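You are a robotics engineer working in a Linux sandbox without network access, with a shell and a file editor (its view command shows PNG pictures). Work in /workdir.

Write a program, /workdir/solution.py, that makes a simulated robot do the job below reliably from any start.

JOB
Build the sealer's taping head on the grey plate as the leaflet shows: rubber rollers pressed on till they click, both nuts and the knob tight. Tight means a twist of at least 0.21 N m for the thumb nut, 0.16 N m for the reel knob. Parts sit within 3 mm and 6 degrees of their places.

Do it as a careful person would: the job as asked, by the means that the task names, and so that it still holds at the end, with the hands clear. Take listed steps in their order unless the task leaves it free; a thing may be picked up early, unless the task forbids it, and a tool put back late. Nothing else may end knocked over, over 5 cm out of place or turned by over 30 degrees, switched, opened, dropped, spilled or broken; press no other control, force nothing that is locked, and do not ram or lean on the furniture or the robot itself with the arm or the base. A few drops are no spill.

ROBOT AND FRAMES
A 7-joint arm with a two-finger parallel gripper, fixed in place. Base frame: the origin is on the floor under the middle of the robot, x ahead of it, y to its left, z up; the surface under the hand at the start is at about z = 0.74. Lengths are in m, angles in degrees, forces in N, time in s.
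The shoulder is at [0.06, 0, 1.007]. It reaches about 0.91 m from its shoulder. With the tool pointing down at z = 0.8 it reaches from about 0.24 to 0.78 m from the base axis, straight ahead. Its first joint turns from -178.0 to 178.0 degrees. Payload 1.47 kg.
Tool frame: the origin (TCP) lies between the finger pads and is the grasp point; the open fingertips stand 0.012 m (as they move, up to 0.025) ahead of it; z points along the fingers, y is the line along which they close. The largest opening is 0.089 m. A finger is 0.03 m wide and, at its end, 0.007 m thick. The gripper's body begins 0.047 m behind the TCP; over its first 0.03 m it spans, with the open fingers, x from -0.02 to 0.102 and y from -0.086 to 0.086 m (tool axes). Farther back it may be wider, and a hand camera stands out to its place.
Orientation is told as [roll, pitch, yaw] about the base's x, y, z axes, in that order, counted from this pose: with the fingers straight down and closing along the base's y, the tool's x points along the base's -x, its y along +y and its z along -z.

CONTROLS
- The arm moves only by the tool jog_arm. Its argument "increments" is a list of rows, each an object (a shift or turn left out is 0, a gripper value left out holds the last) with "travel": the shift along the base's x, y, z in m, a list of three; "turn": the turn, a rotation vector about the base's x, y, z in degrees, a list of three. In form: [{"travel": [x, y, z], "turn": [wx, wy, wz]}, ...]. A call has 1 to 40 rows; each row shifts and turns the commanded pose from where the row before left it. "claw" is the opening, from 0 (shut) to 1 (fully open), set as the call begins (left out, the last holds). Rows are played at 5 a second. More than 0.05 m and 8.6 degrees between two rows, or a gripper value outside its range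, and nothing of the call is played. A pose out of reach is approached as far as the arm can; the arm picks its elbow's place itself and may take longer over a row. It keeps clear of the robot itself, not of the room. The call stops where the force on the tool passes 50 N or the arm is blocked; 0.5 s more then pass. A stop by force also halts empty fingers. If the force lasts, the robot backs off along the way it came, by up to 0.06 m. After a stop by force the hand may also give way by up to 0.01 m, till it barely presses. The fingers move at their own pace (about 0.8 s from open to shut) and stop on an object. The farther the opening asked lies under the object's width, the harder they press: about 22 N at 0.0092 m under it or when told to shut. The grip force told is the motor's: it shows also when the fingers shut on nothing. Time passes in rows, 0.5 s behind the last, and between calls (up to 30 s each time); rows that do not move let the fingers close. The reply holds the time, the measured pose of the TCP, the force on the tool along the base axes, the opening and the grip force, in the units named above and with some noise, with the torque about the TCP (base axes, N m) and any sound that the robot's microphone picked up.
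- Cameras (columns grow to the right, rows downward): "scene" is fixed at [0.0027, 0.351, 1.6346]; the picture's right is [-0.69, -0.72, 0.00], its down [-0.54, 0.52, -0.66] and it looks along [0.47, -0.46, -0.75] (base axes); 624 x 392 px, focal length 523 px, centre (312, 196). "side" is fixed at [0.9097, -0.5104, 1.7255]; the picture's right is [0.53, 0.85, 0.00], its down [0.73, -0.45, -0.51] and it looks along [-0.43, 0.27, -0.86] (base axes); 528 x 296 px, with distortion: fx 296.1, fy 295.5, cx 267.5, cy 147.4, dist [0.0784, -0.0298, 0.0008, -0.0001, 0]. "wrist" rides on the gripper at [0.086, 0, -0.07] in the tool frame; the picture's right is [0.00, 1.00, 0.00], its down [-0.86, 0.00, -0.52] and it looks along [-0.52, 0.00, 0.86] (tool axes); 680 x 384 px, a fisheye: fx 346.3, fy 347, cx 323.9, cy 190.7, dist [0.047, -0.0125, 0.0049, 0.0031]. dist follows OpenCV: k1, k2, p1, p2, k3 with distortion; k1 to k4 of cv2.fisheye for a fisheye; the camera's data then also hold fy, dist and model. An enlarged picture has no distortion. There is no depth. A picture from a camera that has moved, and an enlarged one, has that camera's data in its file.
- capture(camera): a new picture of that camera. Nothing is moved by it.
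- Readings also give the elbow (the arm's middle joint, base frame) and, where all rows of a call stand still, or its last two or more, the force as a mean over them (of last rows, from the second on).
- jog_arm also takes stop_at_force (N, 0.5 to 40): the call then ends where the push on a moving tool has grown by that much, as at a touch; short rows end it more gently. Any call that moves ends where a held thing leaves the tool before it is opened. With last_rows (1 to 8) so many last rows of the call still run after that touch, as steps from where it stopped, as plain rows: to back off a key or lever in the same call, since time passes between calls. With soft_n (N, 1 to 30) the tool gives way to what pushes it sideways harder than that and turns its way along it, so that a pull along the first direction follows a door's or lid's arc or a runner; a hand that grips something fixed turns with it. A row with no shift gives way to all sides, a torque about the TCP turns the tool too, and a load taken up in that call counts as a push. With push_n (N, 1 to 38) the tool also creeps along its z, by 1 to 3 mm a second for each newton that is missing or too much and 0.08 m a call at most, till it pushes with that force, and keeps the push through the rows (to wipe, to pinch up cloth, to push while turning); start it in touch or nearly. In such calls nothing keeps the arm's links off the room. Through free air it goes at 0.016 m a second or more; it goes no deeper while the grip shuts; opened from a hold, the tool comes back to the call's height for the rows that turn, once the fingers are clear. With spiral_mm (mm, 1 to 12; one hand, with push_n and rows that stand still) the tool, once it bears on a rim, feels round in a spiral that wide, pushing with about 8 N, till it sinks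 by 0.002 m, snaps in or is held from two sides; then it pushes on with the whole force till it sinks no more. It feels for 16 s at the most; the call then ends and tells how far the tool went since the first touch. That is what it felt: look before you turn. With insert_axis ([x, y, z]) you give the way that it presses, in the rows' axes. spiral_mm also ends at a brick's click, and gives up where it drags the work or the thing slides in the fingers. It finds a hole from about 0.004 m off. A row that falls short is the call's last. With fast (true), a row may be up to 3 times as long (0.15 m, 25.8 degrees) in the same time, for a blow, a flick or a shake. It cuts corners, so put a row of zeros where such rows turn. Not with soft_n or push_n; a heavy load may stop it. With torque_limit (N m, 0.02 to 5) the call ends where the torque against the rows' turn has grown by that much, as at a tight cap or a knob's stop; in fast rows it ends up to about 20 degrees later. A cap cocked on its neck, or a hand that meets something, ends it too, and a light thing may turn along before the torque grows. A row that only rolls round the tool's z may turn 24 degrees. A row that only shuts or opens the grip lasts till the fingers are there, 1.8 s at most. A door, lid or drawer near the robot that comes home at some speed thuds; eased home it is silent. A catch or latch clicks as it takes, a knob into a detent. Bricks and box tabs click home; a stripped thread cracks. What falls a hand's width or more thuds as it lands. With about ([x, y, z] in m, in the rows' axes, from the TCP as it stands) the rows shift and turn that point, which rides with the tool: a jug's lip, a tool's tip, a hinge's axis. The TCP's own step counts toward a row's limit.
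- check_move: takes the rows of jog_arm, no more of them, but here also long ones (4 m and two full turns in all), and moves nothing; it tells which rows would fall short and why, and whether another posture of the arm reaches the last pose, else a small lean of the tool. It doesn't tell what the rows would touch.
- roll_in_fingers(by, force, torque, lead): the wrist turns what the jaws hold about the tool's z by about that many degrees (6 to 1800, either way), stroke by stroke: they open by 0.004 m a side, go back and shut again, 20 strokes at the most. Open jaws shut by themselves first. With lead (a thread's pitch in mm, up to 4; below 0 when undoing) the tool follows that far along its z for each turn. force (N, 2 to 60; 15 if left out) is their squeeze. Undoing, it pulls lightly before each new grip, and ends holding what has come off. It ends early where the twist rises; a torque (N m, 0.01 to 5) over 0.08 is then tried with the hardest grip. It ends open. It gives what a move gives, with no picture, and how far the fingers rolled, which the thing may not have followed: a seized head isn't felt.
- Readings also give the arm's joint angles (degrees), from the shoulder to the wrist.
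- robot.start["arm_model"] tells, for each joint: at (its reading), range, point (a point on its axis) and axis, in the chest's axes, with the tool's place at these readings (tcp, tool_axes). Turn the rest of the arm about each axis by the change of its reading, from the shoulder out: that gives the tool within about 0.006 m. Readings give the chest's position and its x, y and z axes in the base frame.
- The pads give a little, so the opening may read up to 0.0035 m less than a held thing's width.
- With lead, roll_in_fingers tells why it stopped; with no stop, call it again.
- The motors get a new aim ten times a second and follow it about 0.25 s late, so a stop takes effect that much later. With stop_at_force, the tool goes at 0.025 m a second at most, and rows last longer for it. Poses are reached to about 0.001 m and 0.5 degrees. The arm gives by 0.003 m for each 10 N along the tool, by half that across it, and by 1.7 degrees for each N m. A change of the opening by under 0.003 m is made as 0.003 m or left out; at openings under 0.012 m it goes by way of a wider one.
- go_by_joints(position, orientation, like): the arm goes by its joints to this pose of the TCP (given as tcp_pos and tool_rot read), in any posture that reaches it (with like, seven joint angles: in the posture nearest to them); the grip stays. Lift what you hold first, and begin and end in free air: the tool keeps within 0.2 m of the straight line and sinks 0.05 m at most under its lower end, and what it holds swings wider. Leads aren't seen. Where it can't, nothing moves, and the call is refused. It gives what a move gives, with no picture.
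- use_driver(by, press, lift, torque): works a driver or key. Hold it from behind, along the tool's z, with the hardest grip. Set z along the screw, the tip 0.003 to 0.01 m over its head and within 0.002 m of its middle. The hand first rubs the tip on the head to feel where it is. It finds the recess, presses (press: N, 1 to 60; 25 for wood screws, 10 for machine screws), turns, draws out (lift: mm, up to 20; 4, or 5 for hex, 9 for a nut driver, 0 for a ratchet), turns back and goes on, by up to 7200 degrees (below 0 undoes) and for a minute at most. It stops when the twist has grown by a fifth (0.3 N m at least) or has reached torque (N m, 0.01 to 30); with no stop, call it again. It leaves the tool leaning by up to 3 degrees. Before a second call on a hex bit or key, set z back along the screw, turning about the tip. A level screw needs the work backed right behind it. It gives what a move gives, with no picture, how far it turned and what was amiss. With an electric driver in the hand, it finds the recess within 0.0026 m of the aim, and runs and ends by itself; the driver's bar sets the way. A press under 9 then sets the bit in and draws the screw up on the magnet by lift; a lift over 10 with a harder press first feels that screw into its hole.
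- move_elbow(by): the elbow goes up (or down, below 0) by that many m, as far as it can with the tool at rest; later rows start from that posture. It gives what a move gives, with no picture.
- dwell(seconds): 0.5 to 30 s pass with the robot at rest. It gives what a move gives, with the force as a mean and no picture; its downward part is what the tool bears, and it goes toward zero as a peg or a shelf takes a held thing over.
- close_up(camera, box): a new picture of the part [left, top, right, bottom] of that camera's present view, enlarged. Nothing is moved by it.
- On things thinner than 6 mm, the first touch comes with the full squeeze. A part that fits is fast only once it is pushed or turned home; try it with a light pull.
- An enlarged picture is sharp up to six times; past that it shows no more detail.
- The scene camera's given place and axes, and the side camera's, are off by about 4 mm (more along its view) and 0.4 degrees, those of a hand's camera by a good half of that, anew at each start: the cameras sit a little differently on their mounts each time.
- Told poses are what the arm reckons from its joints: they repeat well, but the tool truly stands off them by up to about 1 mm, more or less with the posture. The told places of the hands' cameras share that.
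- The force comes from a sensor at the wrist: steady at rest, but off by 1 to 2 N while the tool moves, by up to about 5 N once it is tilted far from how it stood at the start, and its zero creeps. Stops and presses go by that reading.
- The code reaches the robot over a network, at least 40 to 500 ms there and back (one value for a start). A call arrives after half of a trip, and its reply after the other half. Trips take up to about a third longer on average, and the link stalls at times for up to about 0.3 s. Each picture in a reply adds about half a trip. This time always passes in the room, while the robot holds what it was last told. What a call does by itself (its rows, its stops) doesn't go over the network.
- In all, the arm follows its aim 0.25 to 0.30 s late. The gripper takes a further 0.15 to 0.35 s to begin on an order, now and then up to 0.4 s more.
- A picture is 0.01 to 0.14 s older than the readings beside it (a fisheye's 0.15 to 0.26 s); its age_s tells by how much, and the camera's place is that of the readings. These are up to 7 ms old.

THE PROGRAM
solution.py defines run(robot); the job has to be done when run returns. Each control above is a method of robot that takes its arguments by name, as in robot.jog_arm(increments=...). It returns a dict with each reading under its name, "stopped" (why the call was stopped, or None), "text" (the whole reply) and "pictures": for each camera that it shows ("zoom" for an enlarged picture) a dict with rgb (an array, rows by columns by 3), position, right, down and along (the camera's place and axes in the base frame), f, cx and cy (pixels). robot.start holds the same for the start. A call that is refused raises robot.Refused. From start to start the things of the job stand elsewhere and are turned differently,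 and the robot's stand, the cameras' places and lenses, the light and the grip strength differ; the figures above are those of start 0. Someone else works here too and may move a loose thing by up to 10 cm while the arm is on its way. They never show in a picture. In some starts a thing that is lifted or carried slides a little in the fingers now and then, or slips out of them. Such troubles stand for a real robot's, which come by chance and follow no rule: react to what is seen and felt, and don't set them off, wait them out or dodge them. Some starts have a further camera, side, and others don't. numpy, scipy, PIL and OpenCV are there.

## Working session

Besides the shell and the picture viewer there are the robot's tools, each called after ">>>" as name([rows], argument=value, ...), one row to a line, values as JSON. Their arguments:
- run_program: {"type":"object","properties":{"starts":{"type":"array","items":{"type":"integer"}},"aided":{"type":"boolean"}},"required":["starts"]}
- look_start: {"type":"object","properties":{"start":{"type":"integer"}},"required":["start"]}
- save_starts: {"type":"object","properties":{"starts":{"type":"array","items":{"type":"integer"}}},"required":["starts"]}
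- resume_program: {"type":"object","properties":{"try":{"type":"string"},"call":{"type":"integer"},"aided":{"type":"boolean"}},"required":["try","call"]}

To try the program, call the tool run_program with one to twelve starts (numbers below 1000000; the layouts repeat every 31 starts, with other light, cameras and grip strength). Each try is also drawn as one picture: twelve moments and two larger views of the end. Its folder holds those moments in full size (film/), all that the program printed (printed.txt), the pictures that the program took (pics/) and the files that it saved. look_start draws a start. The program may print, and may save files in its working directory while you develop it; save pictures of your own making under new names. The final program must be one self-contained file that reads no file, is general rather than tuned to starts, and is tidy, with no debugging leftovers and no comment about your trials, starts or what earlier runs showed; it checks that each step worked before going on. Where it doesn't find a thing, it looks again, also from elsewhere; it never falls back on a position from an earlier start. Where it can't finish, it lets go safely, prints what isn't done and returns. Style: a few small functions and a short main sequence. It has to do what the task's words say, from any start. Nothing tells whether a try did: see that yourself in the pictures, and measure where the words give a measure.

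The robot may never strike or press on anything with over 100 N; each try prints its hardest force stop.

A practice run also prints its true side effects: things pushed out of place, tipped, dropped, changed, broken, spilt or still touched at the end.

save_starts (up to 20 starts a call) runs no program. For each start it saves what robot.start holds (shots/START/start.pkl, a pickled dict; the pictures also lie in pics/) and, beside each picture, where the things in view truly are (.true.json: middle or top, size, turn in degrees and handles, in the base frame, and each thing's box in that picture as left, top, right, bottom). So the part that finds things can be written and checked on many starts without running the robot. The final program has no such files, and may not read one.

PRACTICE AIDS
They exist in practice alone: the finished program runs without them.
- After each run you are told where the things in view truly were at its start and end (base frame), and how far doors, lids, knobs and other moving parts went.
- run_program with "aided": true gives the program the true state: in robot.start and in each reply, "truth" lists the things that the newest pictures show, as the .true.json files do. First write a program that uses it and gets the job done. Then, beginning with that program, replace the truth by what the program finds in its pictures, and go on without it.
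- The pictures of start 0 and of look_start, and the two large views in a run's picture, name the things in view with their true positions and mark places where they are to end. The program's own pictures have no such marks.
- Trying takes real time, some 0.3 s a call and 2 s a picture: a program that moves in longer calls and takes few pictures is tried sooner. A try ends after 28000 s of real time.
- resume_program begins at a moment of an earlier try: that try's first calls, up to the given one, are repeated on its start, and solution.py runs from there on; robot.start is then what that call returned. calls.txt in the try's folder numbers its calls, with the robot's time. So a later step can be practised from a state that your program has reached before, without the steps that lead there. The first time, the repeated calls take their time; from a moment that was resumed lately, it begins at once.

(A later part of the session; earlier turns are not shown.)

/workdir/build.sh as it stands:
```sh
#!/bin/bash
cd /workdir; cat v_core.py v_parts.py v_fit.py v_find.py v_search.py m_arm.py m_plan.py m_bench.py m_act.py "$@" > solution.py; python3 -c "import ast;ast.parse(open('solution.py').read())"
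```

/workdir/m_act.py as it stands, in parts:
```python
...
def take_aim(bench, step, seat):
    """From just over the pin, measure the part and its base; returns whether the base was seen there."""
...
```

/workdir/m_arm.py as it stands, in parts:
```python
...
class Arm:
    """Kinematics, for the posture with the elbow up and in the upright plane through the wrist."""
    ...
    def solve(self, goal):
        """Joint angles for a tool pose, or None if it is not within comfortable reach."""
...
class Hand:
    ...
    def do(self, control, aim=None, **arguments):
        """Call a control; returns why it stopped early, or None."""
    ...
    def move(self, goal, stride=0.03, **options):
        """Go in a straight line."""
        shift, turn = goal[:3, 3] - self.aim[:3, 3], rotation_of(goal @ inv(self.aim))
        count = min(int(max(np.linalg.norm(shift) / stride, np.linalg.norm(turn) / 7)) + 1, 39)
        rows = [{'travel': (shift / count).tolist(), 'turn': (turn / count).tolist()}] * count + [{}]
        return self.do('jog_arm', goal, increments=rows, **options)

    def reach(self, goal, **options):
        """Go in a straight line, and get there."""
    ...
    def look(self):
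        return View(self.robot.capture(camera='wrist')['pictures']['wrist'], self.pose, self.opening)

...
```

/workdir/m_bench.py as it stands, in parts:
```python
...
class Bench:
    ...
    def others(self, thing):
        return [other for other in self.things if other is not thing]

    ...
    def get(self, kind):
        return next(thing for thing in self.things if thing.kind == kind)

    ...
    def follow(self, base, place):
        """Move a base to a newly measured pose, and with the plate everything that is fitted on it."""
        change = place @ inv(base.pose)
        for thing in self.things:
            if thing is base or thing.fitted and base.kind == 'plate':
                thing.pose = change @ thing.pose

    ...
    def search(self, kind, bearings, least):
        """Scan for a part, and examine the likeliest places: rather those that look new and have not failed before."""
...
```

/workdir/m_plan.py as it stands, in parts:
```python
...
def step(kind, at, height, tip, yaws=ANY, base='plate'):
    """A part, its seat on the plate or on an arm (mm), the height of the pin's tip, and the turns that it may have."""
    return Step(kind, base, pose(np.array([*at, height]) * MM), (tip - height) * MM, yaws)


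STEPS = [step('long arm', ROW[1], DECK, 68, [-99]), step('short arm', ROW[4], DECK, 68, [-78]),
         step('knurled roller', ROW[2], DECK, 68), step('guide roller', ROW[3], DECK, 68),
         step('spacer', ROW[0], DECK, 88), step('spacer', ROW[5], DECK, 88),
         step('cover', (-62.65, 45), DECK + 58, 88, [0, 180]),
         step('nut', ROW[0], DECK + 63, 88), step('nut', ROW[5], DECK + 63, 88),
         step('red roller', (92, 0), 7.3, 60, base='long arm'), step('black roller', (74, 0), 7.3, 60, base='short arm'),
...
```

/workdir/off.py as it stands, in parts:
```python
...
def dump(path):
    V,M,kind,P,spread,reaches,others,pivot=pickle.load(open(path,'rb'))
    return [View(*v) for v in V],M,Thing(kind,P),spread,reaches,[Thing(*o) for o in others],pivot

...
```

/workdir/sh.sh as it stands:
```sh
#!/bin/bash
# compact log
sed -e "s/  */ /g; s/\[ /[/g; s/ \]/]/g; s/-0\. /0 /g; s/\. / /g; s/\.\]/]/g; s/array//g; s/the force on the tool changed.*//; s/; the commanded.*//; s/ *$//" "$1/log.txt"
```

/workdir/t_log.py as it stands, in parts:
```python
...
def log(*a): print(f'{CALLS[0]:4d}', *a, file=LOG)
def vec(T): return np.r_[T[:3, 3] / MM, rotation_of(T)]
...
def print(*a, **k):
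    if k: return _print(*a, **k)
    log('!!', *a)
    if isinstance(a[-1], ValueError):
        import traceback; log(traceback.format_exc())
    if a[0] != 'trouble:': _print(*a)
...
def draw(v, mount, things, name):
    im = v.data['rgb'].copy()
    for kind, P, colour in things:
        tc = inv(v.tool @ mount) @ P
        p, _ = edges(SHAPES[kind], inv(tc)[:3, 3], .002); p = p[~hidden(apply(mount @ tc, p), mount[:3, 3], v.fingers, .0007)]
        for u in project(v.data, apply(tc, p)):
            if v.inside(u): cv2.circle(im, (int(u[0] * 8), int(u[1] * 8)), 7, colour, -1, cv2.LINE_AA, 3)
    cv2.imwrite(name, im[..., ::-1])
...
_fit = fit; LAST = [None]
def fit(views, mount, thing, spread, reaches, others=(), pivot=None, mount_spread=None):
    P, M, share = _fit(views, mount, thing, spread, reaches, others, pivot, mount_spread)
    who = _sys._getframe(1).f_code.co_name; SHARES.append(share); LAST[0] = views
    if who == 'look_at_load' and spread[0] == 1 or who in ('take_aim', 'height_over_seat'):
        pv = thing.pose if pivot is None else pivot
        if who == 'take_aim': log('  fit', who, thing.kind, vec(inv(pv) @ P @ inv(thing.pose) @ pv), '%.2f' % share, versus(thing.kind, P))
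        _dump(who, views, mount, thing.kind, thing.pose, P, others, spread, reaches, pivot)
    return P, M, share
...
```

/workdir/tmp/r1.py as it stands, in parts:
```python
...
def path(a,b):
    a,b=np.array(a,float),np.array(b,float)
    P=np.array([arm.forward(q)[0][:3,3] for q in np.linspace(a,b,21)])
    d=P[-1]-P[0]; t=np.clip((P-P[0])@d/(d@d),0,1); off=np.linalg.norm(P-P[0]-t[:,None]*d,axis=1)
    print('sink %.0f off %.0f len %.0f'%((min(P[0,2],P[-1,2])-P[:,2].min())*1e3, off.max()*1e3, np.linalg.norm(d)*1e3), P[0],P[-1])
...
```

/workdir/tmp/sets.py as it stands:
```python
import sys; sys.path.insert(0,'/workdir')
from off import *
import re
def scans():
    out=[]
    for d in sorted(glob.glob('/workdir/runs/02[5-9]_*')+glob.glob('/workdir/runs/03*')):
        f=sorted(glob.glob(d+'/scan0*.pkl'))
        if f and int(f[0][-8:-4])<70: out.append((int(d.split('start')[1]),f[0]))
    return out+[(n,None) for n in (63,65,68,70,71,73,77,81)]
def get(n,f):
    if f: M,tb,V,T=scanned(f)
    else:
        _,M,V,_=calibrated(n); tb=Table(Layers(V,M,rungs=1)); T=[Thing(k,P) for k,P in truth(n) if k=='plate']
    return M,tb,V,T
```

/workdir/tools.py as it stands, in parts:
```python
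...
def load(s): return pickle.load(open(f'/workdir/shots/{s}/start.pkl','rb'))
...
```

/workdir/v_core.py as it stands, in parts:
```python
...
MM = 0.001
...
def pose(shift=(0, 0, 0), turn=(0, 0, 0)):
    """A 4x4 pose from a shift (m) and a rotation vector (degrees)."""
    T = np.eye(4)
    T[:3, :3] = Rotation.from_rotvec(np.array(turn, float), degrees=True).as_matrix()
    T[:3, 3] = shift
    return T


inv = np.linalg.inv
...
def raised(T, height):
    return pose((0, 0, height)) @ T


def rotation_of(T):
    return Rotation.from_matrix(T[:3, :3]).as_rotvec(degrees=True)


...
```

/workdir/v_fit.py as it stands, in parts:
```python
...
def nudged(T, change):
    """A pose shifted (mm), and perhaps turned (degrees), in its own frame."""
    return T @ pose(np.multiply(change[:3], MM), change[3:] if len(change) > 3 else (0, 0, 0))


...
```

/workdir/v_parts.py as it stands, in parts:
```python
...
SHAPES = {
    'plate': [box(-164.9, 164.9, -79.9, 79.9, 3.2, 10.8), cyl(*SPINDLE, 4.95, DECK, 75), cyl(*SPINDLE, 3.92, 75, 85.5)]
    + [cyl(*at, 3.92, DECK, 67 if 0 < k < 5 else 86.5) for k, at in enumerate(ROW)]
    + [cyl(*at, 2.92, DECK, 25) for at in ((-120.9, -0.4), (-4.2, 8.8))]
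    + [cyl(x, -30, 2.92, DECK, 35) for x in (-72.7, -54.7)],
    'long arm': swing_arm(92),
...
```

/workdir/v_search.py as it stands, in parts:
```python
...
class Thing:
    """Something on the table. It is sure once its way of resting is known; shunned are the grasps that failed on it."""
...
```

View /workdir/tmp/o.jpg

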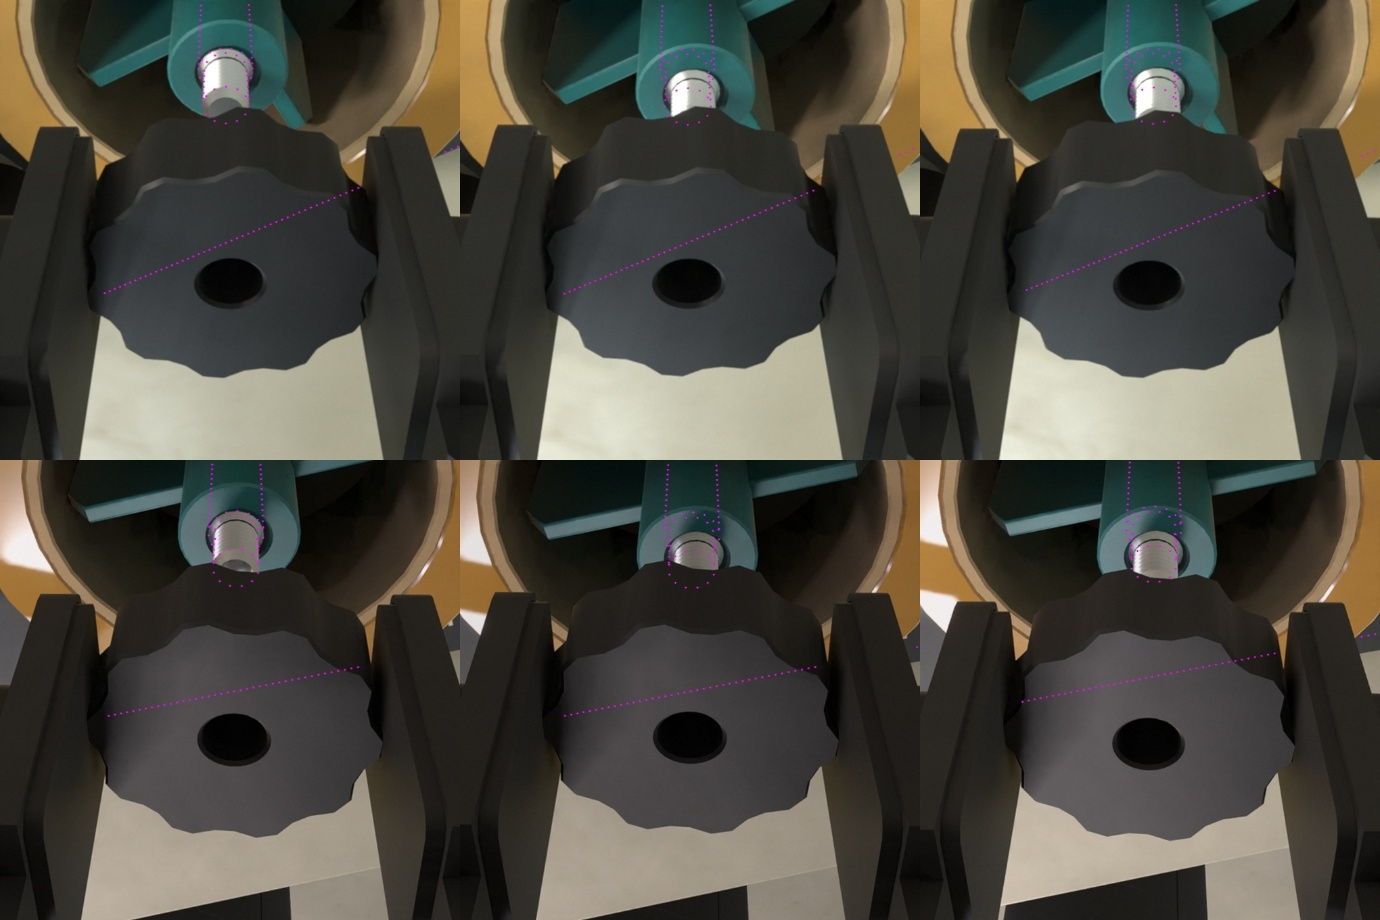

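```bash
cd /workdir; cat > t_e9.py <<'EOF'


import os
START = int(os.getcwd().split('start')[-1])
STEPS[:] = [s for s in STEPS if s.kind in ('hub', 'knob')]
_put_on = put_on
def put_on(bench, step, goal):
    if step.kind != 'knob': return _put_on(bench, step, goal)
    hand, base = bench.hand, bench.get('plate'); seat = inv(base.pose) @ goal
    np.set_printoptions(precision=2)
    def wide(tag, follow=False):
        v = hand.look(); bench.load.pose = hand.pose @ bench.held
        P, _, share = _fit([v], hand.mount, base, (3, 3, 1, .01, .01, 1), (6, 4, 2.5, 1.5, 1, .7), bench.others(base))
        d = (inv(hand.pose)[:3, :3] @ ((P @ seat)[:3, 3] - (base.pose @ seat)[:3, 3])) / MM
        log('   wide', tag, d, 'yaw %.2f' % rotation_of(P @ inv(base.pose))[2], '%.2f' % share)
        if follow: P[2, 3] = base.pose[2, 3]; bench.follow(base, P)
    def state(tag, tool):
        R = inv(tool)[:3, :3]; r = hand.reading
        log('   ', tag, vec(inv(tool) @ hand.pose), 'F', R @ (np.array(r['force']) - F0), 'T', R @ (np.array(r['torque']) - T0_) * 100)
    offs = [(0, 0), (1, 0), (-1, 0), (.5, 0), (-.5, 0), (1.5, 0), (-1.5, 0), (0, 1), (0, -1), (2.5, 0)]
    for off in offs:
        take_aim(bench, step, seat); wide('before', True); take_aim(bench, step, seat)
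        tool = nudged(base.pose @ seat @ inv(bench.held), (*off, 0)); log('OFFSET', off, 'held', vec(bench.held)[:3], 'tip %.1f' % (step.tip / MM))
        hand.reach(raised(tool, step.tip + 3 * MM)); hand.do('dwell', hand.aim, seconds=.5)
        F0, T0_ = np.array(hand.reading['force']), np.array(hand.reading['torque'])
        hand.move(raised(tool, -4 * MM), stride=0.005, stop_at_force=8); state('stop', tool); log('     ', hand.reading['stopped']); wide('down')
        hand.move(raised(hand.aim, -1.5 * MM)); hand.do('dwell', hand.aim, seconds=.5); state('press', tool)
        for k in range(2): hand.move(raised(hand.aim, 3 * MM)); state('up', tool)
        hand.reach(raised(hand.aim, tool[2, 3] + step.tip + 0.018 - hand.aim[2, 3])); wide('after', True)
    raise SystemError
EOF
./build.sh t_log.py t_e9.py
```

```text
(no output)
```

>>> run_program(starts=[187,200,142], aided=true)

```text
start 187: the program ran to its end; ended at 791 s after 542 calls; force stops 0; side effects: none; picture: runs/029_start187/film.png
truly, at the start (base frame, m): taping head plate middle [0.475, 0.295, 0.784], turned -49.0 degrees; long swing arm middle [0.157, 0.563, 0.77], turned 126.0 degrees; short swing arm middle [0.123, 0.457, 0.77], turned 124.0 degrees; knurled roller middle [0.262, 0.473, 0.767], turned 148.0 degrees; guide roller middle [0.334, 0.546, 0.775], turned -81.0 degrees; spacer tube middle [0.576, 0.391, 0.769], turned 117.0 degrees; spacer tube middle [0.191, 0.421, 0.769], turned -45.0 degrees; wiping brush middle [0.271, 0.406, 0.764], turned -124.0 degrees; cover plate middle [0.399, 0.17, 0.748], turned -42.0 degrees; reel hub middle [0.763, 0.298, 0.772], turned -45.0 degrees; parcel tape roll middle [0.667, 0.054, 0.764], turned -59.0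 degrees; rubber roller middle [0.455, 0.551, 0.757], turned -80.0 degrees; rubber roller middle [0.06, 0.535, 0.757], turned 9.0 degrees; thumb nut middle [0.835, -0.039, 0.747], turned 124.0 degrees; thumb nut middle [0.723, 0.166, 0.747], turned -6.0 degrees; reel knob middle [0.753, -0.027, 0.75], turned 84.0 degrees
truly, at the end (base frame, m): taping head plate middle [0.475, 0.295, 0.784], turned -49.0 degrees; long swing arm middle [0.157, 0.563, 0.77], turned 126.0 degrees; short swing arm middle [0.123, 0.457, 0.77], turned 124.0 degrees; knurled roller middle [0.262, 0.473, 0.767], turned 148.0 degrees; guide roller middle [0.334, 0.546, 0.775], turned -81.0 degrees; spacer tube middle [0.576, 0.391, 0.769], turned 117.0 degrees; spacer tube middle [0.191, 0.421, 0.769], turned -45.0 degrees; wiping brush middle [0.271, 0.406, 0.764], turned -124.0 degrees; cover plate middle [0.399, 0.17, 0.748], turned -42.0 degrees; reel hub middle [0.763, 0.298, 0.772], turned -45.0 degrees; parcel tape roll middle [0.667, 0.054, 0.764], turned -59.0 degrees; rubber roller middle [0.455, 0.551, 0.757], turned -80.0 degrees; rubber roller middle [0.06, 0.535, 0.757], turned 9.0 degrees; thumb nut middle [0.835, -0.039, 0.747], turned 124.0 degrees; thumb nut middle [0.723, 0.166, 0.747], turned -6.0 degrees; reel knob middle [0.753, -0.027, 0.75], turned 84.0 degrees
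not done: hub, knob

start 200: the program ran to its end; ended at 448 s after 275 calls; force stops 0; side effects: head knob is still touched; picture: runs/029_start200/film.png
truly, at the start (base frame, m): taping head plate middle [0.553, 0.245, 0.784], turned -43.0 degrees; long swing arm middle [0.455, 0.646, 0.77], turned 110.0 degrees; short swing arm middle [0.218, 0.615, 0.77], turned 153.0 degrees; knurled roller middle [0.226, 0.301, 0.767], turned -19.0 degrees; guide roller middle [0.389, 0.488, 0.775], turned -68.0 degrees; spacer tube middle [0.393, 0.224, 0.769], turned 46.0 degrees; spacer tube middle [0.27, 0.361, 0.769], turned -68.0 degrees; wiping brush middle [0.122, 0.356, 0.764], turned -84.0 degrees; cover plate middle [0.444, 0.089, 0.748], turned -34.0 degrees; reel hub middle [0.75, 0.07, 0.772], turned -151.0 degrees; parcel tape roll middle [0.677, -0.128, 0.764], turned 46.0 degrees; rubber roller middle [0.157, 0.421, 0.757], turned 3.0 degrees; rubber roller middle [0.332, 0.244, 0.757], turned 59.0 degrees; thumb nut middle [0.535, -0.064, 0.747], turned -160.0 degrees; thumb nut middle [0.832, 0.18, 0.747], turned -113.0 degrees; reel knob middle [0.844, -0.018, 0.75], turned -159.0 degrees
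truly, at the end (base frame, m): taping head plate middle [0.553, 0.243, 0.784], turned -44.0 degrees; long swing arm middle [0.455, 0.646, 0.77], turned 110.0 degrees; short swing arm middle [0.218, 0.615, 0.77], turned 153.0 degrees; knurled roller middle [0.226, 0.301, 0.767], turned -19.0 degrees; guide roller middle [0.389, 0.488, 0.775], turned -68.0 degrees; spacer tube middle [0.393, 0.224, 0.769], turned 46.0 degrees; spacer tube middle [0.27, 0.361, 0.769], turned -68.0 degrees; wiping brush middle [0.122, 0.356, 0.764], turned -84.0 degrees; cover plate middle [0.444, 0.089, 0.748], turned -34.0 degrees; reel hub middle [0.639, 0.182, 0.784], turned -134.0 degrees; parcel tape roll middle [0.677, -0.128, 0.764], turned 46.0 degrees; rubber roller middle [0.157, 0.421, 0.757], turned 3.0 degrees; rubber roller middle [0.332, 0.244, 0.757], turned 59.0 degrees; thumb nut middle [0.535, -0.064, 0.747], turned -160.0 degrees; thumb nut middle [0.832, 0.18, 0.747], turned -113.0 degrees; reel knob middle [0.642, 0.183, 0.855], turned -138.0 degrees
CRASH

start 142: the program ran to its end; ended at 350 s after 248 calls; force stops 0; side effects: head knob is still touched; picture: runs/029_start142/film.png
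truly, at the start (base frame, m): taping head plate middle [0.595, 0.212, 0.784], turned -45.0 degrees; long swing arm middle [0.269, 0.563, 0.77], turned -128.0 degrees; short swing arm middle [0.203, 0.437, 0.77], turned -25.0 degrees; knurled roller middle [0.389, 0.482, 0.775], turned -91.0 degrees; guide roller middle [0.24, 0.234, 0.767], turned 94.0 degrees; spacer tube middle [0.376, 0.217, 0.769], turned -105.0 degrees; spacer tube middle [0.337, 0.242, 0.769], turned 39.0 degrees; wiping brush middle [0.528, 0.445, 0.764], turned 151.0 degrees; cover plate middle [0.467, 0.081, 0.748], turned 160.0 degrees; reel hub middle [0.744, -0.064, 0.772], turned 151.0 degrees; parcel tape roll middle [0.862, -0.185, 0.764], turned 106.0 degrees; rubber roller middle [0.204, 0.293, 0.757], turned 83.0 degrees; rubber roller middle [0.483, 0.554, 0.757], turned 6.0 degrees; thumb nut middle [0.604, -0.054, 0.747], turned 100.0 degrees; thumb nut middle [0.682, 0.312, 0.747], turned -78.0 degrees; reel knob middle [0.834, 0.128, 0.75], turned -147.0 degrees
truly, at the end (base frame, m): taping head plate middle [0.596, 0.212, 0.784], turned -44.0 degrees; long swing arm middle [0.269, 0.563, 0.77], turned -128.0 degrees; short swing arm middle [0.203, 0.437, 0.77], turned -25.0 degrees; knurled roller middle [0.389, 0.482, 0.775], turned -91.0 degrees; guide roller middle [0.24, 0.234, 0.767], turned 94.0 degrees; spacer tube middle [0.376, 0.217, 0.769], turned -105.0 degrees; spacer tube middle [0.337, 0.242, 0.769], turned 39.0 degrees; wiping brush middle [0.528, 0.445, 0.764], turned 151.0 degrees; cover plate middle [0.467, 0.081, 0.748], turned 160.0 degrees; reel hub middle [0.681, 0.15, 0.784], turned 136.0 degrees; parcel tape roll middle [0.862, -0.185,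 0.764], turned 106.0 degrees; rubber roller middle [0.204, 0.293, 0.757], turned 83.0 degrees; rubber roller middle [0.483, 0.554, 0.757], turned 6.0 degrees; thumb nut middle [0.604, -0.054, 0.747], turned 100.0 degrees; thumb nut middle [0.682, 0.312, 0.747], turned -78.0 degrees; reel knob middle [0.685, 0.151, 0.857], turned -147.0 degrees
CRASH
```

```bash
cd /workdir; ./sh.sh runs/029_start187 | head -30 | cut -c1-170; ./sh.sh runs/029_start200 | sed -n '/STEP knob/,$p' | grep -v " s8 \|stopped in" | cut -c6-150 | head -105
```

```text
 33 table [577 413 740 0 0 45] [6.2 -11.4] 11
 46 calib [1.5 -1.6 0 -0.4 -0.1 0.1] mount [1.1 2.8 -4.3 0.3 -0.3 -0.2] 0.39
 46 locate knob [(1.86, ([749.5, -26.1, 752.2]), 0), (1.62, ([753.1, -26 , 747.4]), 17), (0.88, ([800.7, 371.1, 763.9]), 84)] TRUE [3.5 -0.9 0.2] tilt 0/0
 46 STEP hub clock 59 wall 214 cpu 102
 46 LOSE hub
 59 locate hub [(1.77, ([760.4, 297.6, 758.2]), 0), (0.74, ([747.7, 286.3, 758.2]), 0), (0.68, ([738.1, 310.9, 758.2]), 0)]
 59 !! trouble: there is no room to take the hub
 60 STEP hub clock 111 wall 248 cpu 106
 93 locate hub [(1.83, ([760.8, 298.1, 758.2]), 0), (0.79, ([766.9, 284.1, 758.2]), 0), (0.76, ([746.3, 292.7, 758.2]), 0)]
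 99 exam hub ok [760.8 298.1 758.2] [-0.9 -1.1 -0.4] [0 -0.1 -0.1] best 0.66 last 0.60 TRUE [3 1 0.4] tilt 0/0
 99 STEP hub clock 166 wall 298 cpu 115
 99 LOSE hub
 111 locate hub [(1.69, ([760 , 298 , 758.2]), 0), (0.77, ([761.7, 282.9, 758.2]), 0), (0.75, ([747.1, 293.6, 758.2]), 0)] TRUE [3 0 0] tilt 0/0
 111 !! trouble: there is no room to take the hub
 112 STEP hub clock 185 wall 316 cpu 119
 142 locate hub [(2.05, ([761 , 298 , 758.2]), 0), (0.89, ([767.3, 291 , 758.2]), 0), (0.87, ([774.3, 305.5, 758.2]), 0)]
 148 exam hub ok [761 298 758.2] [-0.8 -0.9 -0.4] [-0.1 -0.1 -0.3] best 0.70 last 0.62
 148 STEP hub clock 231 wall 355 cpu 127
 148 LOSE hub
 160 locate hub [(1.89, ([760.9, 297.7, 758.2]), 0), (0.73, ([749.6, 283.6, 758.2]), 0), (0.72, ([738.8, 314.8, 758.2]), 0)]
 160 !! trouble: there is no room to take the hub
 161 STEP hub clock 250 wall 372 cpu 131
 191 locate hub [(1.73, ([760.1, 298.3, 758.2]), 0), (0.72, ([748.7, 286.4, 758.2]), 0), (0.71, ([752.5, 311.9, 758.2]), 0)]
 197 exam hub FAILED [752.5 311.9 758.2] [0 0 0] [0 0 0] best 0.29 last 0.06 TRUE [10.5 -14 -0] tilt 0/0
 203 exam hub ok [748.7 286.4 758.2] [11.6 10.6 -0.4] [0 -0.1 15.7] best 0.66 last 0.58
 203 STEP hub clock 311 wall 436 cpu 142
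 203 LOSE hub
 215 locate hub [(2.0, ([760.6, 297.9, 758.2]), 0), (0.8, ([750.4, 283.9, 758.2]), 0), (0.74, ([767 , 282.7, 758.2]), 0)]
 215 !! trouble: there is no room to take the hub
 216 STEP hub clock 331 wall 455 cpu 146
TEP knob clock 144 wall 264 cpu 105
AKE knob [847.9 -18.6 752.2] tilt 20/0 >20/0 [-1 67 0 51 1 41 -2]
onf knob [-3 1.5 0] [0 0 -0] 0.50 multi 0.50 flip 0.36
onf knob [0 0 0] [0 0 0] 0.00 multi 0.15 flip 0.10 TRUE [36.1 37.2 4.2] tilt 35/0
OSE knob
ocate knob [(1.69, ([892.6, 23.1, 752.2]), 0), (1.38, ([895.8, 21.8, 747.8]), 18), (0.83, ([879.4, 14.1, 752.2]), 0)]
xam knob ok [892.6 23.1 752.2] [-0.8 -0.3 0] [0 0 0] best 0.50 last 0.37
! trouble: the knob is not where it was
TEP knob clock 208 wall 325 cpu 123
AKE knob [891.9 22.7 752.2] tilt 30/0 >30/0 [2 75 0 42 -2 33 3]
onf knob [-0.6 0.2 0] [0 0 -0] 0.50 multi 0.50 flip 0.36
conf knob [0.2 0.3 0] [0 0 -0] 0.52 multi 0.54 flip 0.28
jog_ shut F [-0.3 0 0.5] z 30.6 w 39.8 g 28
load knob [0.1 0.1 0 0 0 -0] 0.36 0.42
jog_ s4 F [-0.6 -0.1 0.9] z 30.2 w 39.8 g 28 row 10:
STEP knob clock 252 wall 363 cpu 135
TAKE knob [620 -10 752.2] tilt 0/0 >0/0 [-1 33 0 107 0 41 -1]
conf knob [-0.6 0 -0] [0 0 0] 0.56 multi 0.57 flip 0.29
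conf knob [-0.4 -0.4 -0] [0 0 0] 0.58 multi 0.58 flip 0.29
jog_ shut F [-0.3 -0.2 0.2] z 28.6 w 39.8 g 28
load knob [-0.13 -0.04 -0.01 -0.04 0.14 -0] 0.40 0.46
fit take_aim plate [-0.2 -0.66 0 0 0 -0.02] 0.81
wide before [1.15 -0.24 -0.53] yaw 0.09 0.45
load knob [0 0 -0.01 -0.04 0.11 -0] 0.44 0.48
fit take_aim plate [-0.46 -0.85 0 0 0 -0.02] 1.00
OFFSET (0, 0) held [-0.2 0.05 28.57] tip 11.0
stop [-0.15 -0.39 -7.68 0.06 -0.19 0.23] F [-0.41 -0.03 -0.7] T [0.95 0.29 -1]
wide down [0.92 -0.28 -0.13] yaw 0.00 0.47
press [-0.15 -0.39 -7.68 -0.04 -0.19 0.33] F [-0.51 -0.06 -2.7] T [-2.49 1.33 3]
up [-0.15 -0.39 -7.68 -0.04 -0.19 0.33] F [2.18 -0.26 3.2] T [-5.22 6.77 1.98]
up [0.1 -0.22 -12.58 0.06 -0.19 0.23] F [-0.16 -0.15 0.3] T [-4.05 2.93 -2]
wide after [0.99 -0.09 0.24] yaw 0.04 0.46
load knob [-0.25 0.06 0 0 0.2 -0] 0.41 0.47
fit take_aim plate [-0.04 -0.78 0 0 0 -0.02] 0.81
wide before [0.87 -0.13 0.01] yaw -0.02 0.46
load knob [-0.03 0.01 -0.01 -0.01 0.15 -0] 0.44 0.48
fit take_aim plate [-0.66 -0.79 0 0 0 -0.02] 0.90
OFFSET (1, 0) held [-0.3 0.13 28.57] tip 11.0
stop [-0.81 -0.08 -7.6 0.04 0.17 -0.29] F [-0.39 -0.12 -0.6] T [-0.59 1.91 -0]
wide down [1.47 -0.18 -0.12] yaw 0.14 0.46
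press [-0.71 -0.05 -7.6 0.04 0.07 -0.29] F [-2.73 -1.06 -2.37] T [-2.62 -4.99 3.04]
up [-0.71 -0.05 -7.6 0.04 0.07 -0.29] F [-1.86 -1.72 1.22] T [-0.93 -0.28 3.01]
up [-0.34 1 -11.61 0.04 0.17 -0.29] F [-0.03 0.1 0.2] T [1.25 -0.66 -0.01]
wide after [1.34 -0.23 -0.09] yaw 0.06 0.45
load knob [-0.3 -0.02 -0.01 -0.03 0.14 0] 0.44 0.46
fit take_aim plate [-0.25 -0.79 0 0 0 -0.02] 1.00
wide before [1.03 -0.29 -0.26] yaw 0.06 0.45
load knob [0.02 -0.02 -0.01 -0.02 0.13 -0] 0.44 0.47
fit take_aim plate [-0.28 -0.92 0 0 0 -0.02] 1.00
OFFSET (-1, 0) held [-0.44 0.11 28.55] tip 11.0
stop [0.16 0.13 -7.63 -0.01 -0.15 -0.01] F [0.11 -0.07 -0.9] T [-1.25 0.66 0.01]
wide down [0.39 0.16 -0.3] yaw -0.04 0.46
press [0.16 0.13 -7.63 -0.01 -0.15 0.09] F [-2.65 -1.03 -2.66] T [-4.13 -3.37 4.07]
up [0.16 0.13 -7.63 -0.01 -0.15 0.09] F [-1.83 -1.82 1.13] T [-3.12 0.09 3.04]
up [0.71 1.56 -11.45 -0.01 -0.05 0.09] F [0.03 -0.1 -0.1] T [-1.63 -1.55 -0.97]
wide after [0.66 0.07 0.23] yaw -0.08 0.44
load knob [-0.15 0.01 -0.01 -0.01 0.18 -0] 0.43 0.48
fit take_aim plate [-0.33 -0.96 0 0 0 -0.02] 0.86
wide before [1.13 -0.06 -0.17] yaw 0.08 0.45
load knob [0.01 0 -0.02 -0.02 0.17 -0] 0.46 0.47
fit take_aim plate [-0.36 -0.76 0 0 0 -0.02] 0.87
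OFFSET (0.5, 0) held [-0.41 0.14 28.52] tip 11.0
stop [0.4 0.17 -10.01 -0.04 0.21 -0.06] F [-0.22 0.04 -0.2] T [4.12 0.22 -0.08]
wide down [0.63 -0.1 -0] yaw -0.00 0.46
press [0.34 0.05 -9.9 -0.04 0.21 -0.06] F [-1.26 -0.18 -2.58] T [3.77 -1.98 0.94]
up [0.25 0.23 -11.7 -0.04 0.31 -0.06] F [-0.24 0.13 0.3] T [3.53 2.13 -0.08]
up [-0.05 -0.07 -15 -0.04 0.31 -0.06] F [-0.22 0.04 0.1] T [1.64 1.55 0.96]
wide after [0.83 -0.09 -0.09] yaw -0.03 0.44
load knob [0.04 0.01 -0.06 0 -0.19 0] 0.46 0.46
fit take_aim plate [-0.39 -0.81 0 0 0 -0.02] 0.87
wide before [0.91 -0.1 -0.06] yaw 0.02 0.45
load knob [0.04 0 -0.04 -0.01 -0.15 0] 0.44 0.46
fit take_aim plate [-0.18 -0.97 0 0 0 -0.02] 0.82
OFFSET (-0.5, 0) held [-0.5 0.16 28.42] tip 11.0
stop [-0.34 -0.16 -7.58 -0.05 -0.02 -0.1] F [0.39 -0.3 -0.9] T [-3.82 -1.18 0.06]
wide down [0.54 -0.28 -0.17] yaw 0.05 0.48
press [-0.34 -0.16 -7.58 -0.05 -0.02 -0] F [-0.39 -0.23 -2.89] T [-4.47 -2.42 1.08]
up [-0.34 -0.16 -7.58 -0.05 -0.02 -0] F [1.15 -0.27 1.29] T [-5.28 3.61 1.05]
up [-0.28 -0.56 -11.58 -0.05 -0.02 -0.1] F [-0.01 -0.32 -0.1] T [-3.16 0.07 0.04]
wide after [0.73 0.16 -0.1] yaw -0.12 0.44
load knob [-0.04 -0.02 -0.01 0.01 0.19 -0] 0.46 0.48
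fit take_aim plate [-0.48 -0.41 0 0 0 -0.01] 0.86
wide before [0.79 -0.17 -0.06] yaw 0.09 0.45
load knob [-0.02 0.01 -0.02 0 0.15 -0] 0.46 0.48
fit take_aim plate [-0.27 -0.76 0 0 0 -0.02] 0.86
OFFSET (1.5, 0) held [-0.39 0.14 28.4] tip 11.0
stop [1.02 0.33 -10.78 -0.04 0.13 0.34] F [0.05 0.12 -0.7] T [1.91 0.59 -0.04]
wide down [0.58 0.13 -0.18] yaw -0.00 0.45
press [0.49 -0.35 -10.87 -0.04 0.13 0.34] F [0.53 0.79 -3.22] T [-1.25 0.66 0.02]
up [0.2 -0.44 -11.26 -0.04 0.03 0.34] F [-0.16 0.16 -0.1] T [2.87 0.88 -0.06]
up [0.2 -0.34 -14.76 -0.04 0.13 0.34] F [-0.12 0.07 0.1] T [1.91 0.59 -0.04]
wide after [0.57 0.15 0.04] yaw 0.00 0.44
load knob [-0.07 0.02 -0.03 0 0.02 -0] 0.45 0.46
fit take_aim plate [-0.47 -0.71 0 0 0 -0.02] 0.78
wide before [0.79 -0.25 0.06] yaw 0.05 0.43
load knob [0.02 0 -0.02 0 0.02 -0] 0.44 0.47
fit take_aim plate [-0.2 -0.85 0 0 0 -0.02] 0.78
OFFSET (-1.5, 0) held [-0.42 0.17 28.35] tip 11.0
stop [0.61 0 -7.47 -0.05 0.16 -0.16] F [4.63 0.27 0] T [0.86 7.58 1.94]
wide down [0.72 0.04 -0.17] yaw -0.04 0.45
press [0.61 0 -7.47 -0.04 0.26 -0.06] F [3.55 0.25 -1.67] T [-0.08 7.3 2.96]
up [0.39 0.04 -7.46 -0.14 0.26 -0.06] F [6.04 0.28 2.88] T [-3.01 16.86 2.96]
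up [-1.6 -0.25 -11.72 -0.05 -0.04 -0.15] F [-0.25 0.13 -0.2] T [1.99 3.75 -0.06]
wide after [0.36 0.03 -0.29] yaw -0.09 0.44
load knob [0.01 -0.02 -0.01 0.01 0.13 -0] 0.45 0.48
```

```bash
cd /workdir/tmp; cat > th.py <<'EOF'
from sets import *
def load(n): return pickle.load(open(f'/workdir/shots/{n%31}/start.pkl','rb'))
rows=[]
for d in sorted(glob.glob('/workdir/runs/02[5-8]_*')):
    if not os.path.exists(d+'/log.txt'): continue
    L=open(d+'/log.txt').read().split('\n'); n=int(d.split('start')[1]); arm=None
    for i,l in enumerate(L):
        m=re.match(r'\s*\d+ STEP (.*) clock',l)
        if m: kind=m[1]
        m=re.search(r'shut F.* z ([\d.]+)',l)
        if m: z0=float(m[1])
        m=re.search(r'^\s*(\d+) .* s8 F (\[.*\]) z ([\d.]+)',l)
        if m and kind in('nut','knob'):
            sink=(87 if kind=='knob' else 88)-(float(m[3])-z0); ok=' s4 ' in L[i+1] and int(L[i+1].split()[0])<=int(m[1])+2
            if sink>1.2 and not ok or ok:
                f=glob.glob(d+'/f%04d_take_aim*.pkl'%(int(m[1])-2)); q=''
                if f:
                    arm=arm or Arm(load(n)); j=arm.solve(dump(f[0])[0][0].tool); q=j[6].round() if j is not None else None
                rows.append((kind,ok,round(sink,1),q,n,int(m[1]),m[2]))
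for k in('nut','knob'):
    print(k,'ok',[(r[2],int(r[3] or 0)) for r in rows if r[0]==k and r[1]])
    for r in rows:
        if r[0]==k and not r[1]: print('  FAIL',r[2:])
EOF
python3 th.py; cd ..;  ./sh.sh runs/029_start142 | sed -n '/OFFSET/,$p' | grep  "OFFSET\|stop \[\|wide [ba]" | cut -c6-75 | awk '{printf "%s; ", $0} /after/{print ""}'
```

```text
nut ok [(6.6, 18), (6.3, -1), (6.8, 23), (6.4, 5), (6.2, 26), (6.3, 8), (6.2, -29), (6.5, 15), (6.6, 23), (6.2, 2), (6.4, -24), (6.5, 16), (6.3, 27), (6.5, 10), (6.2, 5), (6.0, -12), (6.6, 14), (6.3, -5), (6.6, -24), (6.3, 12), (7.1, -19), (8.5, 23), (6.6, 22), (6.4, -10), (6.7, -24), (6.1, -32), (6.2, 10), (6.1, 26), (8.7, 9), (6.2, 27), (6.6, 21), (6.4, 3), (6.2, -15), (6.1, 0), (6.3, 28), (6.1, 10), (6.2, -20), (5.8, 22), (5.9, -10), (6.2, -25), (6.1, 28), (6.0, 10), (6.0, 25), (6.0, 9), (6.3, -10), (6.0, 5), (5.9, 27), (6.1, 10), (6.3, -15)]
  FAIL (1.6, np.float64(18.0), 124, 219, '[-0.2  0.2 -0.2]')
  FAIL (7.3, np.float64(23.0), 127, 219, '[-0.5  0.4 -9.1]')
  FAIL (2.0, np.float64(22.0), 130, 214, '[ 0.1 -0.6  0.3]')
  FAIL (1.4, np.float64(22.0), 156, 2357, '[-0.1 -0.4  0.1]')
  FAIL (2.8, np.float64(23.0), 156, 2364, '[-0.2 -0.3 -0.1]')
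  FAIL (3.8, '', 156, 2372, '[-1.4 -0.8 -0.2]')
  FAIL (2.1, np.float64(-1.0), 174, 414, '[ 0.7 -0.1 -0.7]')
  FAIL (1.9, np.float64(-0.0), 174, 556, '[ 0.6 -0.2 -0.4]')
  FAIL (2.4, np.float64(-0.0), 174, 583, '[-1.5 -1.1 -0.2]')
  FAIL (1.6, np.float64(0.0), 174, 588, '[ 0.6 -0.1 -0.6]')
  FAIL (3.5, np.float64(-24.0), 194, 1222, '[-1.4 -0.8 -0.3]')
knob ok [(3.2, 5), (3.5, -4), (3.3, -2), (3.3, -7), (3.7, -8), (3.1, 7), (3.3, 0), (3.3, -5), (3.4, 2), (3.2, 1), (3.6, -1), (3.3, -2), (3.3, 1), (3.2, 1), (3.2, 2), (3.1, 8), (4.6, 12), (3.2, 1), (2.9, 0), (3.2, -2), (3.0, 1), (2.9, 2), (3.3, 2), (3.4, 2), (3.7, -4)]
  FAIL (1.3, np.float64(-2.0), 156, 3019, '[ 0.1 -0.2  0.4]')
  FAIL (1.5, np.float64(-2.0), 156, 3029, '[-1.1 -0.6  0.6]')
  FAIL (1.7, np.float64(-2.0), 156, 3039, '[ 0.1 -0.3 -0.1]')
  FAIL (2.1, np.float64(-2.0), 156, 3044, '[-0.4 -0.1  0.8]')
  FAIL (2.3, np.float64(-2.0), 156, 3049, '[ 0.2 -0.8  0.5]')
  FAIL (2.2, np.float64(-1.0), 156, 3315, '[-0.2 -0.3 -1. ]')
  FAIL (3.1, np.float64(-1.0), 156, 3320, '[-0.9 -0.6  1.1]')
  FAIL (2.9, np.float64(-1.0), 156, 3330, '[ 0.2  0.  -3.7]')
  FAIL (3.2, np.float64(-1.0), 156, 3469, '[ 0.5  2.1 -2.3]')
  FAIL (3.2, np.float64(-1.0), 156, 3475, '[ 3.3 -0.9 -2.1]')
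  FAIL (1.5, np.float64(12.0), 174, 954, '[ 0.8 -0.6  0. ]')
  FAIL (2.3, np.float64(12.0), 174, 959, '[ 0.6 -0.2  0. ]')
  FAIL (1.9, np.float64(12.0), 174, 964, '[ 0.6 -0.1 -0.2]')
  FAIL (3.4, np.float64(-2.0), 187, 853, '[-1.   0.1  0.1]')
  FAIL (2.7, np.float64(-0.0), 187, 1199, '[-1.1 -0.6 -0.5]')
  FAIL (1.9, np.float64(-1.0), 187, 1204, '[-1.1 -0.3 -0.3]')
  FAIL (2.7, np.float64(0.0), 187, 1250, '[ 2.2 -0.4 -1.3]')
  FAIL (2.0, np.float64(-0.0), 187, 1255, '[ 0.7 -1.1 -2.7]')
  FAIL (2.7, np.float64(1.0), 200, 895, '[-0.5 -0.8 -0.1]')
  FAIL (2.4, np.float64(1.0), 200, 976, '[-0.8 -1.1  0.3]')
  FAIL (2.8, np.float64(2.0), 202, 819, '[-0.3 -0.6  0.2]')
OFFSET (0, 0) held [-0.76 0.28 28.87] tip 11.0; stop [-0.45 -0.29 -6.82 0.13 0.05 0.01] F [0.96 -0.05 4] T [2.97 12.17; wide after [1.15 -0.54 -0.68] yaw 0.12 0.66; 
wide before [0.65 -0.2 -0.21] yaw 0.04 0.64; OFFSET (1, 0) held [-2.07 0.3 28.76] tip 11.0; stop [0.47 -0.35 -9.85 0.07 -0.13 0.15] F [-0.29 -0.08 -0.7] T [-0.78 ; wide after [0.53 0.07 -1.03] yaw -0.03 0.61; 
wide before [0.84 -0.15 -0.68] yaw 0.06 0.63; OFFSET (-1, 0) held [-2.14 0.28 28.63] tip 11.0; stop [-0.66 -0.17 -6.68 -0.27 -0.06 -0.34] F [-0.45 -0.23 -0.9] T [1.0; wide after [0.92 -0.25 -0.34] yaw 0.06 0.68; 
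wide before [0.87 0.02 -0.45] yaw 0.02 0.64; OFFSET (0.5, 0) held [-2.3 0.31 28.57] tip 11.0; stop [1.39 1.02 -9.93 0.18 0.08 0.2] F [-0.11 0.07 -0.9] T [0.35 -5.09; wide after [0.63 -0.26 -0.54] yaw 0.01 0.65; 
wide before [0.72 -0.3 -0.22] yaw 0.03 0.68; OFFSET (-0.5, 0) held [-2.34 0.27 28.49] tip 11.0; stop [-1.05 0.12 -6.75 -0.1 0.03 0.11] F [-0.44 -0.23 -0.81] T [-2.97 ; wide after [0.88 -0.12 -0.01] yaw 0.06 0.69; 
wide before [0.13 0.01 -0.06] yaw 0.03 0.65; OFFSET (1.5, 0) held [-2.35 0.3 28.42] tip 11.0; stop [0.27 -0.88 -9.98 -0.09 -0.04 -0.3] F [-0.34 -0.2 -1.21] T [-2.98; wide after [-0.09 -0.08 -0.04] yaw 0.02 0.61; 
wide before [-0.15 0.05 -0.29] yaw -0.02 0.65; OFFSET (-1.5, 0) held [-2.45 0.31 28.35] tip 11.0; stop [0.23 0.23 -8.92 0.09 0.12 0.3] F [0.15 -0.17 0] T [-1.65 -1.49 -; wide after [0.38 -0.1 -0.61] yaw 0.08 0.70; 
wide before [0.87 -0.09 -0.39] yaw 0.02 0.67; OFFSET (0, 1) held [-2.15 0.36 28.35] tip 11.0; stop [1.06 0.04 -9.5 -0.17 -0.11 -0.22] F [0.29 -0.24 -0.89] T [0.53 -; wide after [-0.2 -0.03 -0.25] yaw 0.00 0.66; 
wide before [0.94 -0.1 -0.2] yaw 0.01 0.69; OFFSET (0, -1) held [-2.04 0.3 28.34] tip 11.0; stop [-0.58 0.69 -6.74 0.2 0.32 0.06] F [0.11 0.02 -0.7] T [-1.51 1.67; wide after [1.31 -0.29 -0.14] yaw 0.07 0.69; 
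wide before [1.07 -0.18 -0.49] yaw 0.04 0.67; OFFSET (2.5, 0) held [-3.13 0.32 28.22] tip 11.0; stop [0.15 -0.32 -9.49 0.09 -0.18 0.13] F [0.13 -0.07 -0.3] T [-1.4 -2; wide after [1.2 -0.14 -0.22] yaw 0.03 0.64; 
```

```bash
cd /workdir/tmp; cat c3.py | head -40; cat > c4.py <<'EOF'
from sets import *
V,M,t,*_=dump('/workdir/runs/029_start187/f0046_calibrate_plate.pkl')
fits=[fit(V,M,Thing('plate',nudged(t.pose,(x,y,0))),(5,5,.3,.05,.05,2),(2,1.5,1,.7),mount_spread=(.01,)*6) for x,y in((1.5,-1.6),)]
P=fits[0][0]; ims=[]
for v in V:
    im=draw(v,M,[(SHAPES['plate'],P)],.008); ims.append(im)
cv2.imwrite('o.jpg',cv2.resize(np.vstack([np.hstack(ims[:2]),np.hstack(ims[2:])])[...,::-1],None,fx=1.2,fy=1.2))
EOF
python3 c4.py
```

```text
import sys; sys.path.insert(0,'/workdir')
from off import *
import time
for f in ['runs/027_start170/f0046_calibrate_plate.pkl','runs/027_start170/f0094_calibrate_plate.pkl','runs/027_start156/f0046_calibrate_plate.pkl','runs/026_start141/f0058_calibrate_plate.pkl','runs/025_start133/f0046_calibrate_plate.pkl']:
    V,M,th,spread,reaches,others,pivot=dump(f)
    t=time.time();R=[]
    for z,x,y in product((-6,0,6),(-6,0,6),(-9,-4.5,0,4.5,9)):
        g=Thing('plate',th.pose@pose((x*MM,y*MM,0)))
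        P,M2,sh=fit(V,M@pose((0,0,z*MM)),g,spread,(6,4,2.5,1.5,1,.7),mount_spread=(3,3,4,.3,.3,.3)); R.append((sh,P,M2))
    sh,P,M2=max(R,key=lambda r:r[0]); s=''.join(str(int(r[0]*10)) for r in R)
    print(f[5:24],s[:15],s[15:30],s[30:],round(sh,2),vec(inv(th.pose)@P).round(1),vec(inv(M)@M2).round(1),round(time.time()-t,1),flush=True)
    P,M2,sh=fit(V,M2,Thing('plate',P),spread,(2,1.5,1,1,.7),mount_spread=(3,3,4,.3,.3,.3));print('   ',round(sh,2),vec(inv(th.pose)@P).round(1),vec(inv(M)@M2).round(1))
    if '170/f0046' in f: montage([draw(v,M2,[(SHAPES['plate'],P)],.006) for v in V],2,'tmp/a.png')
```

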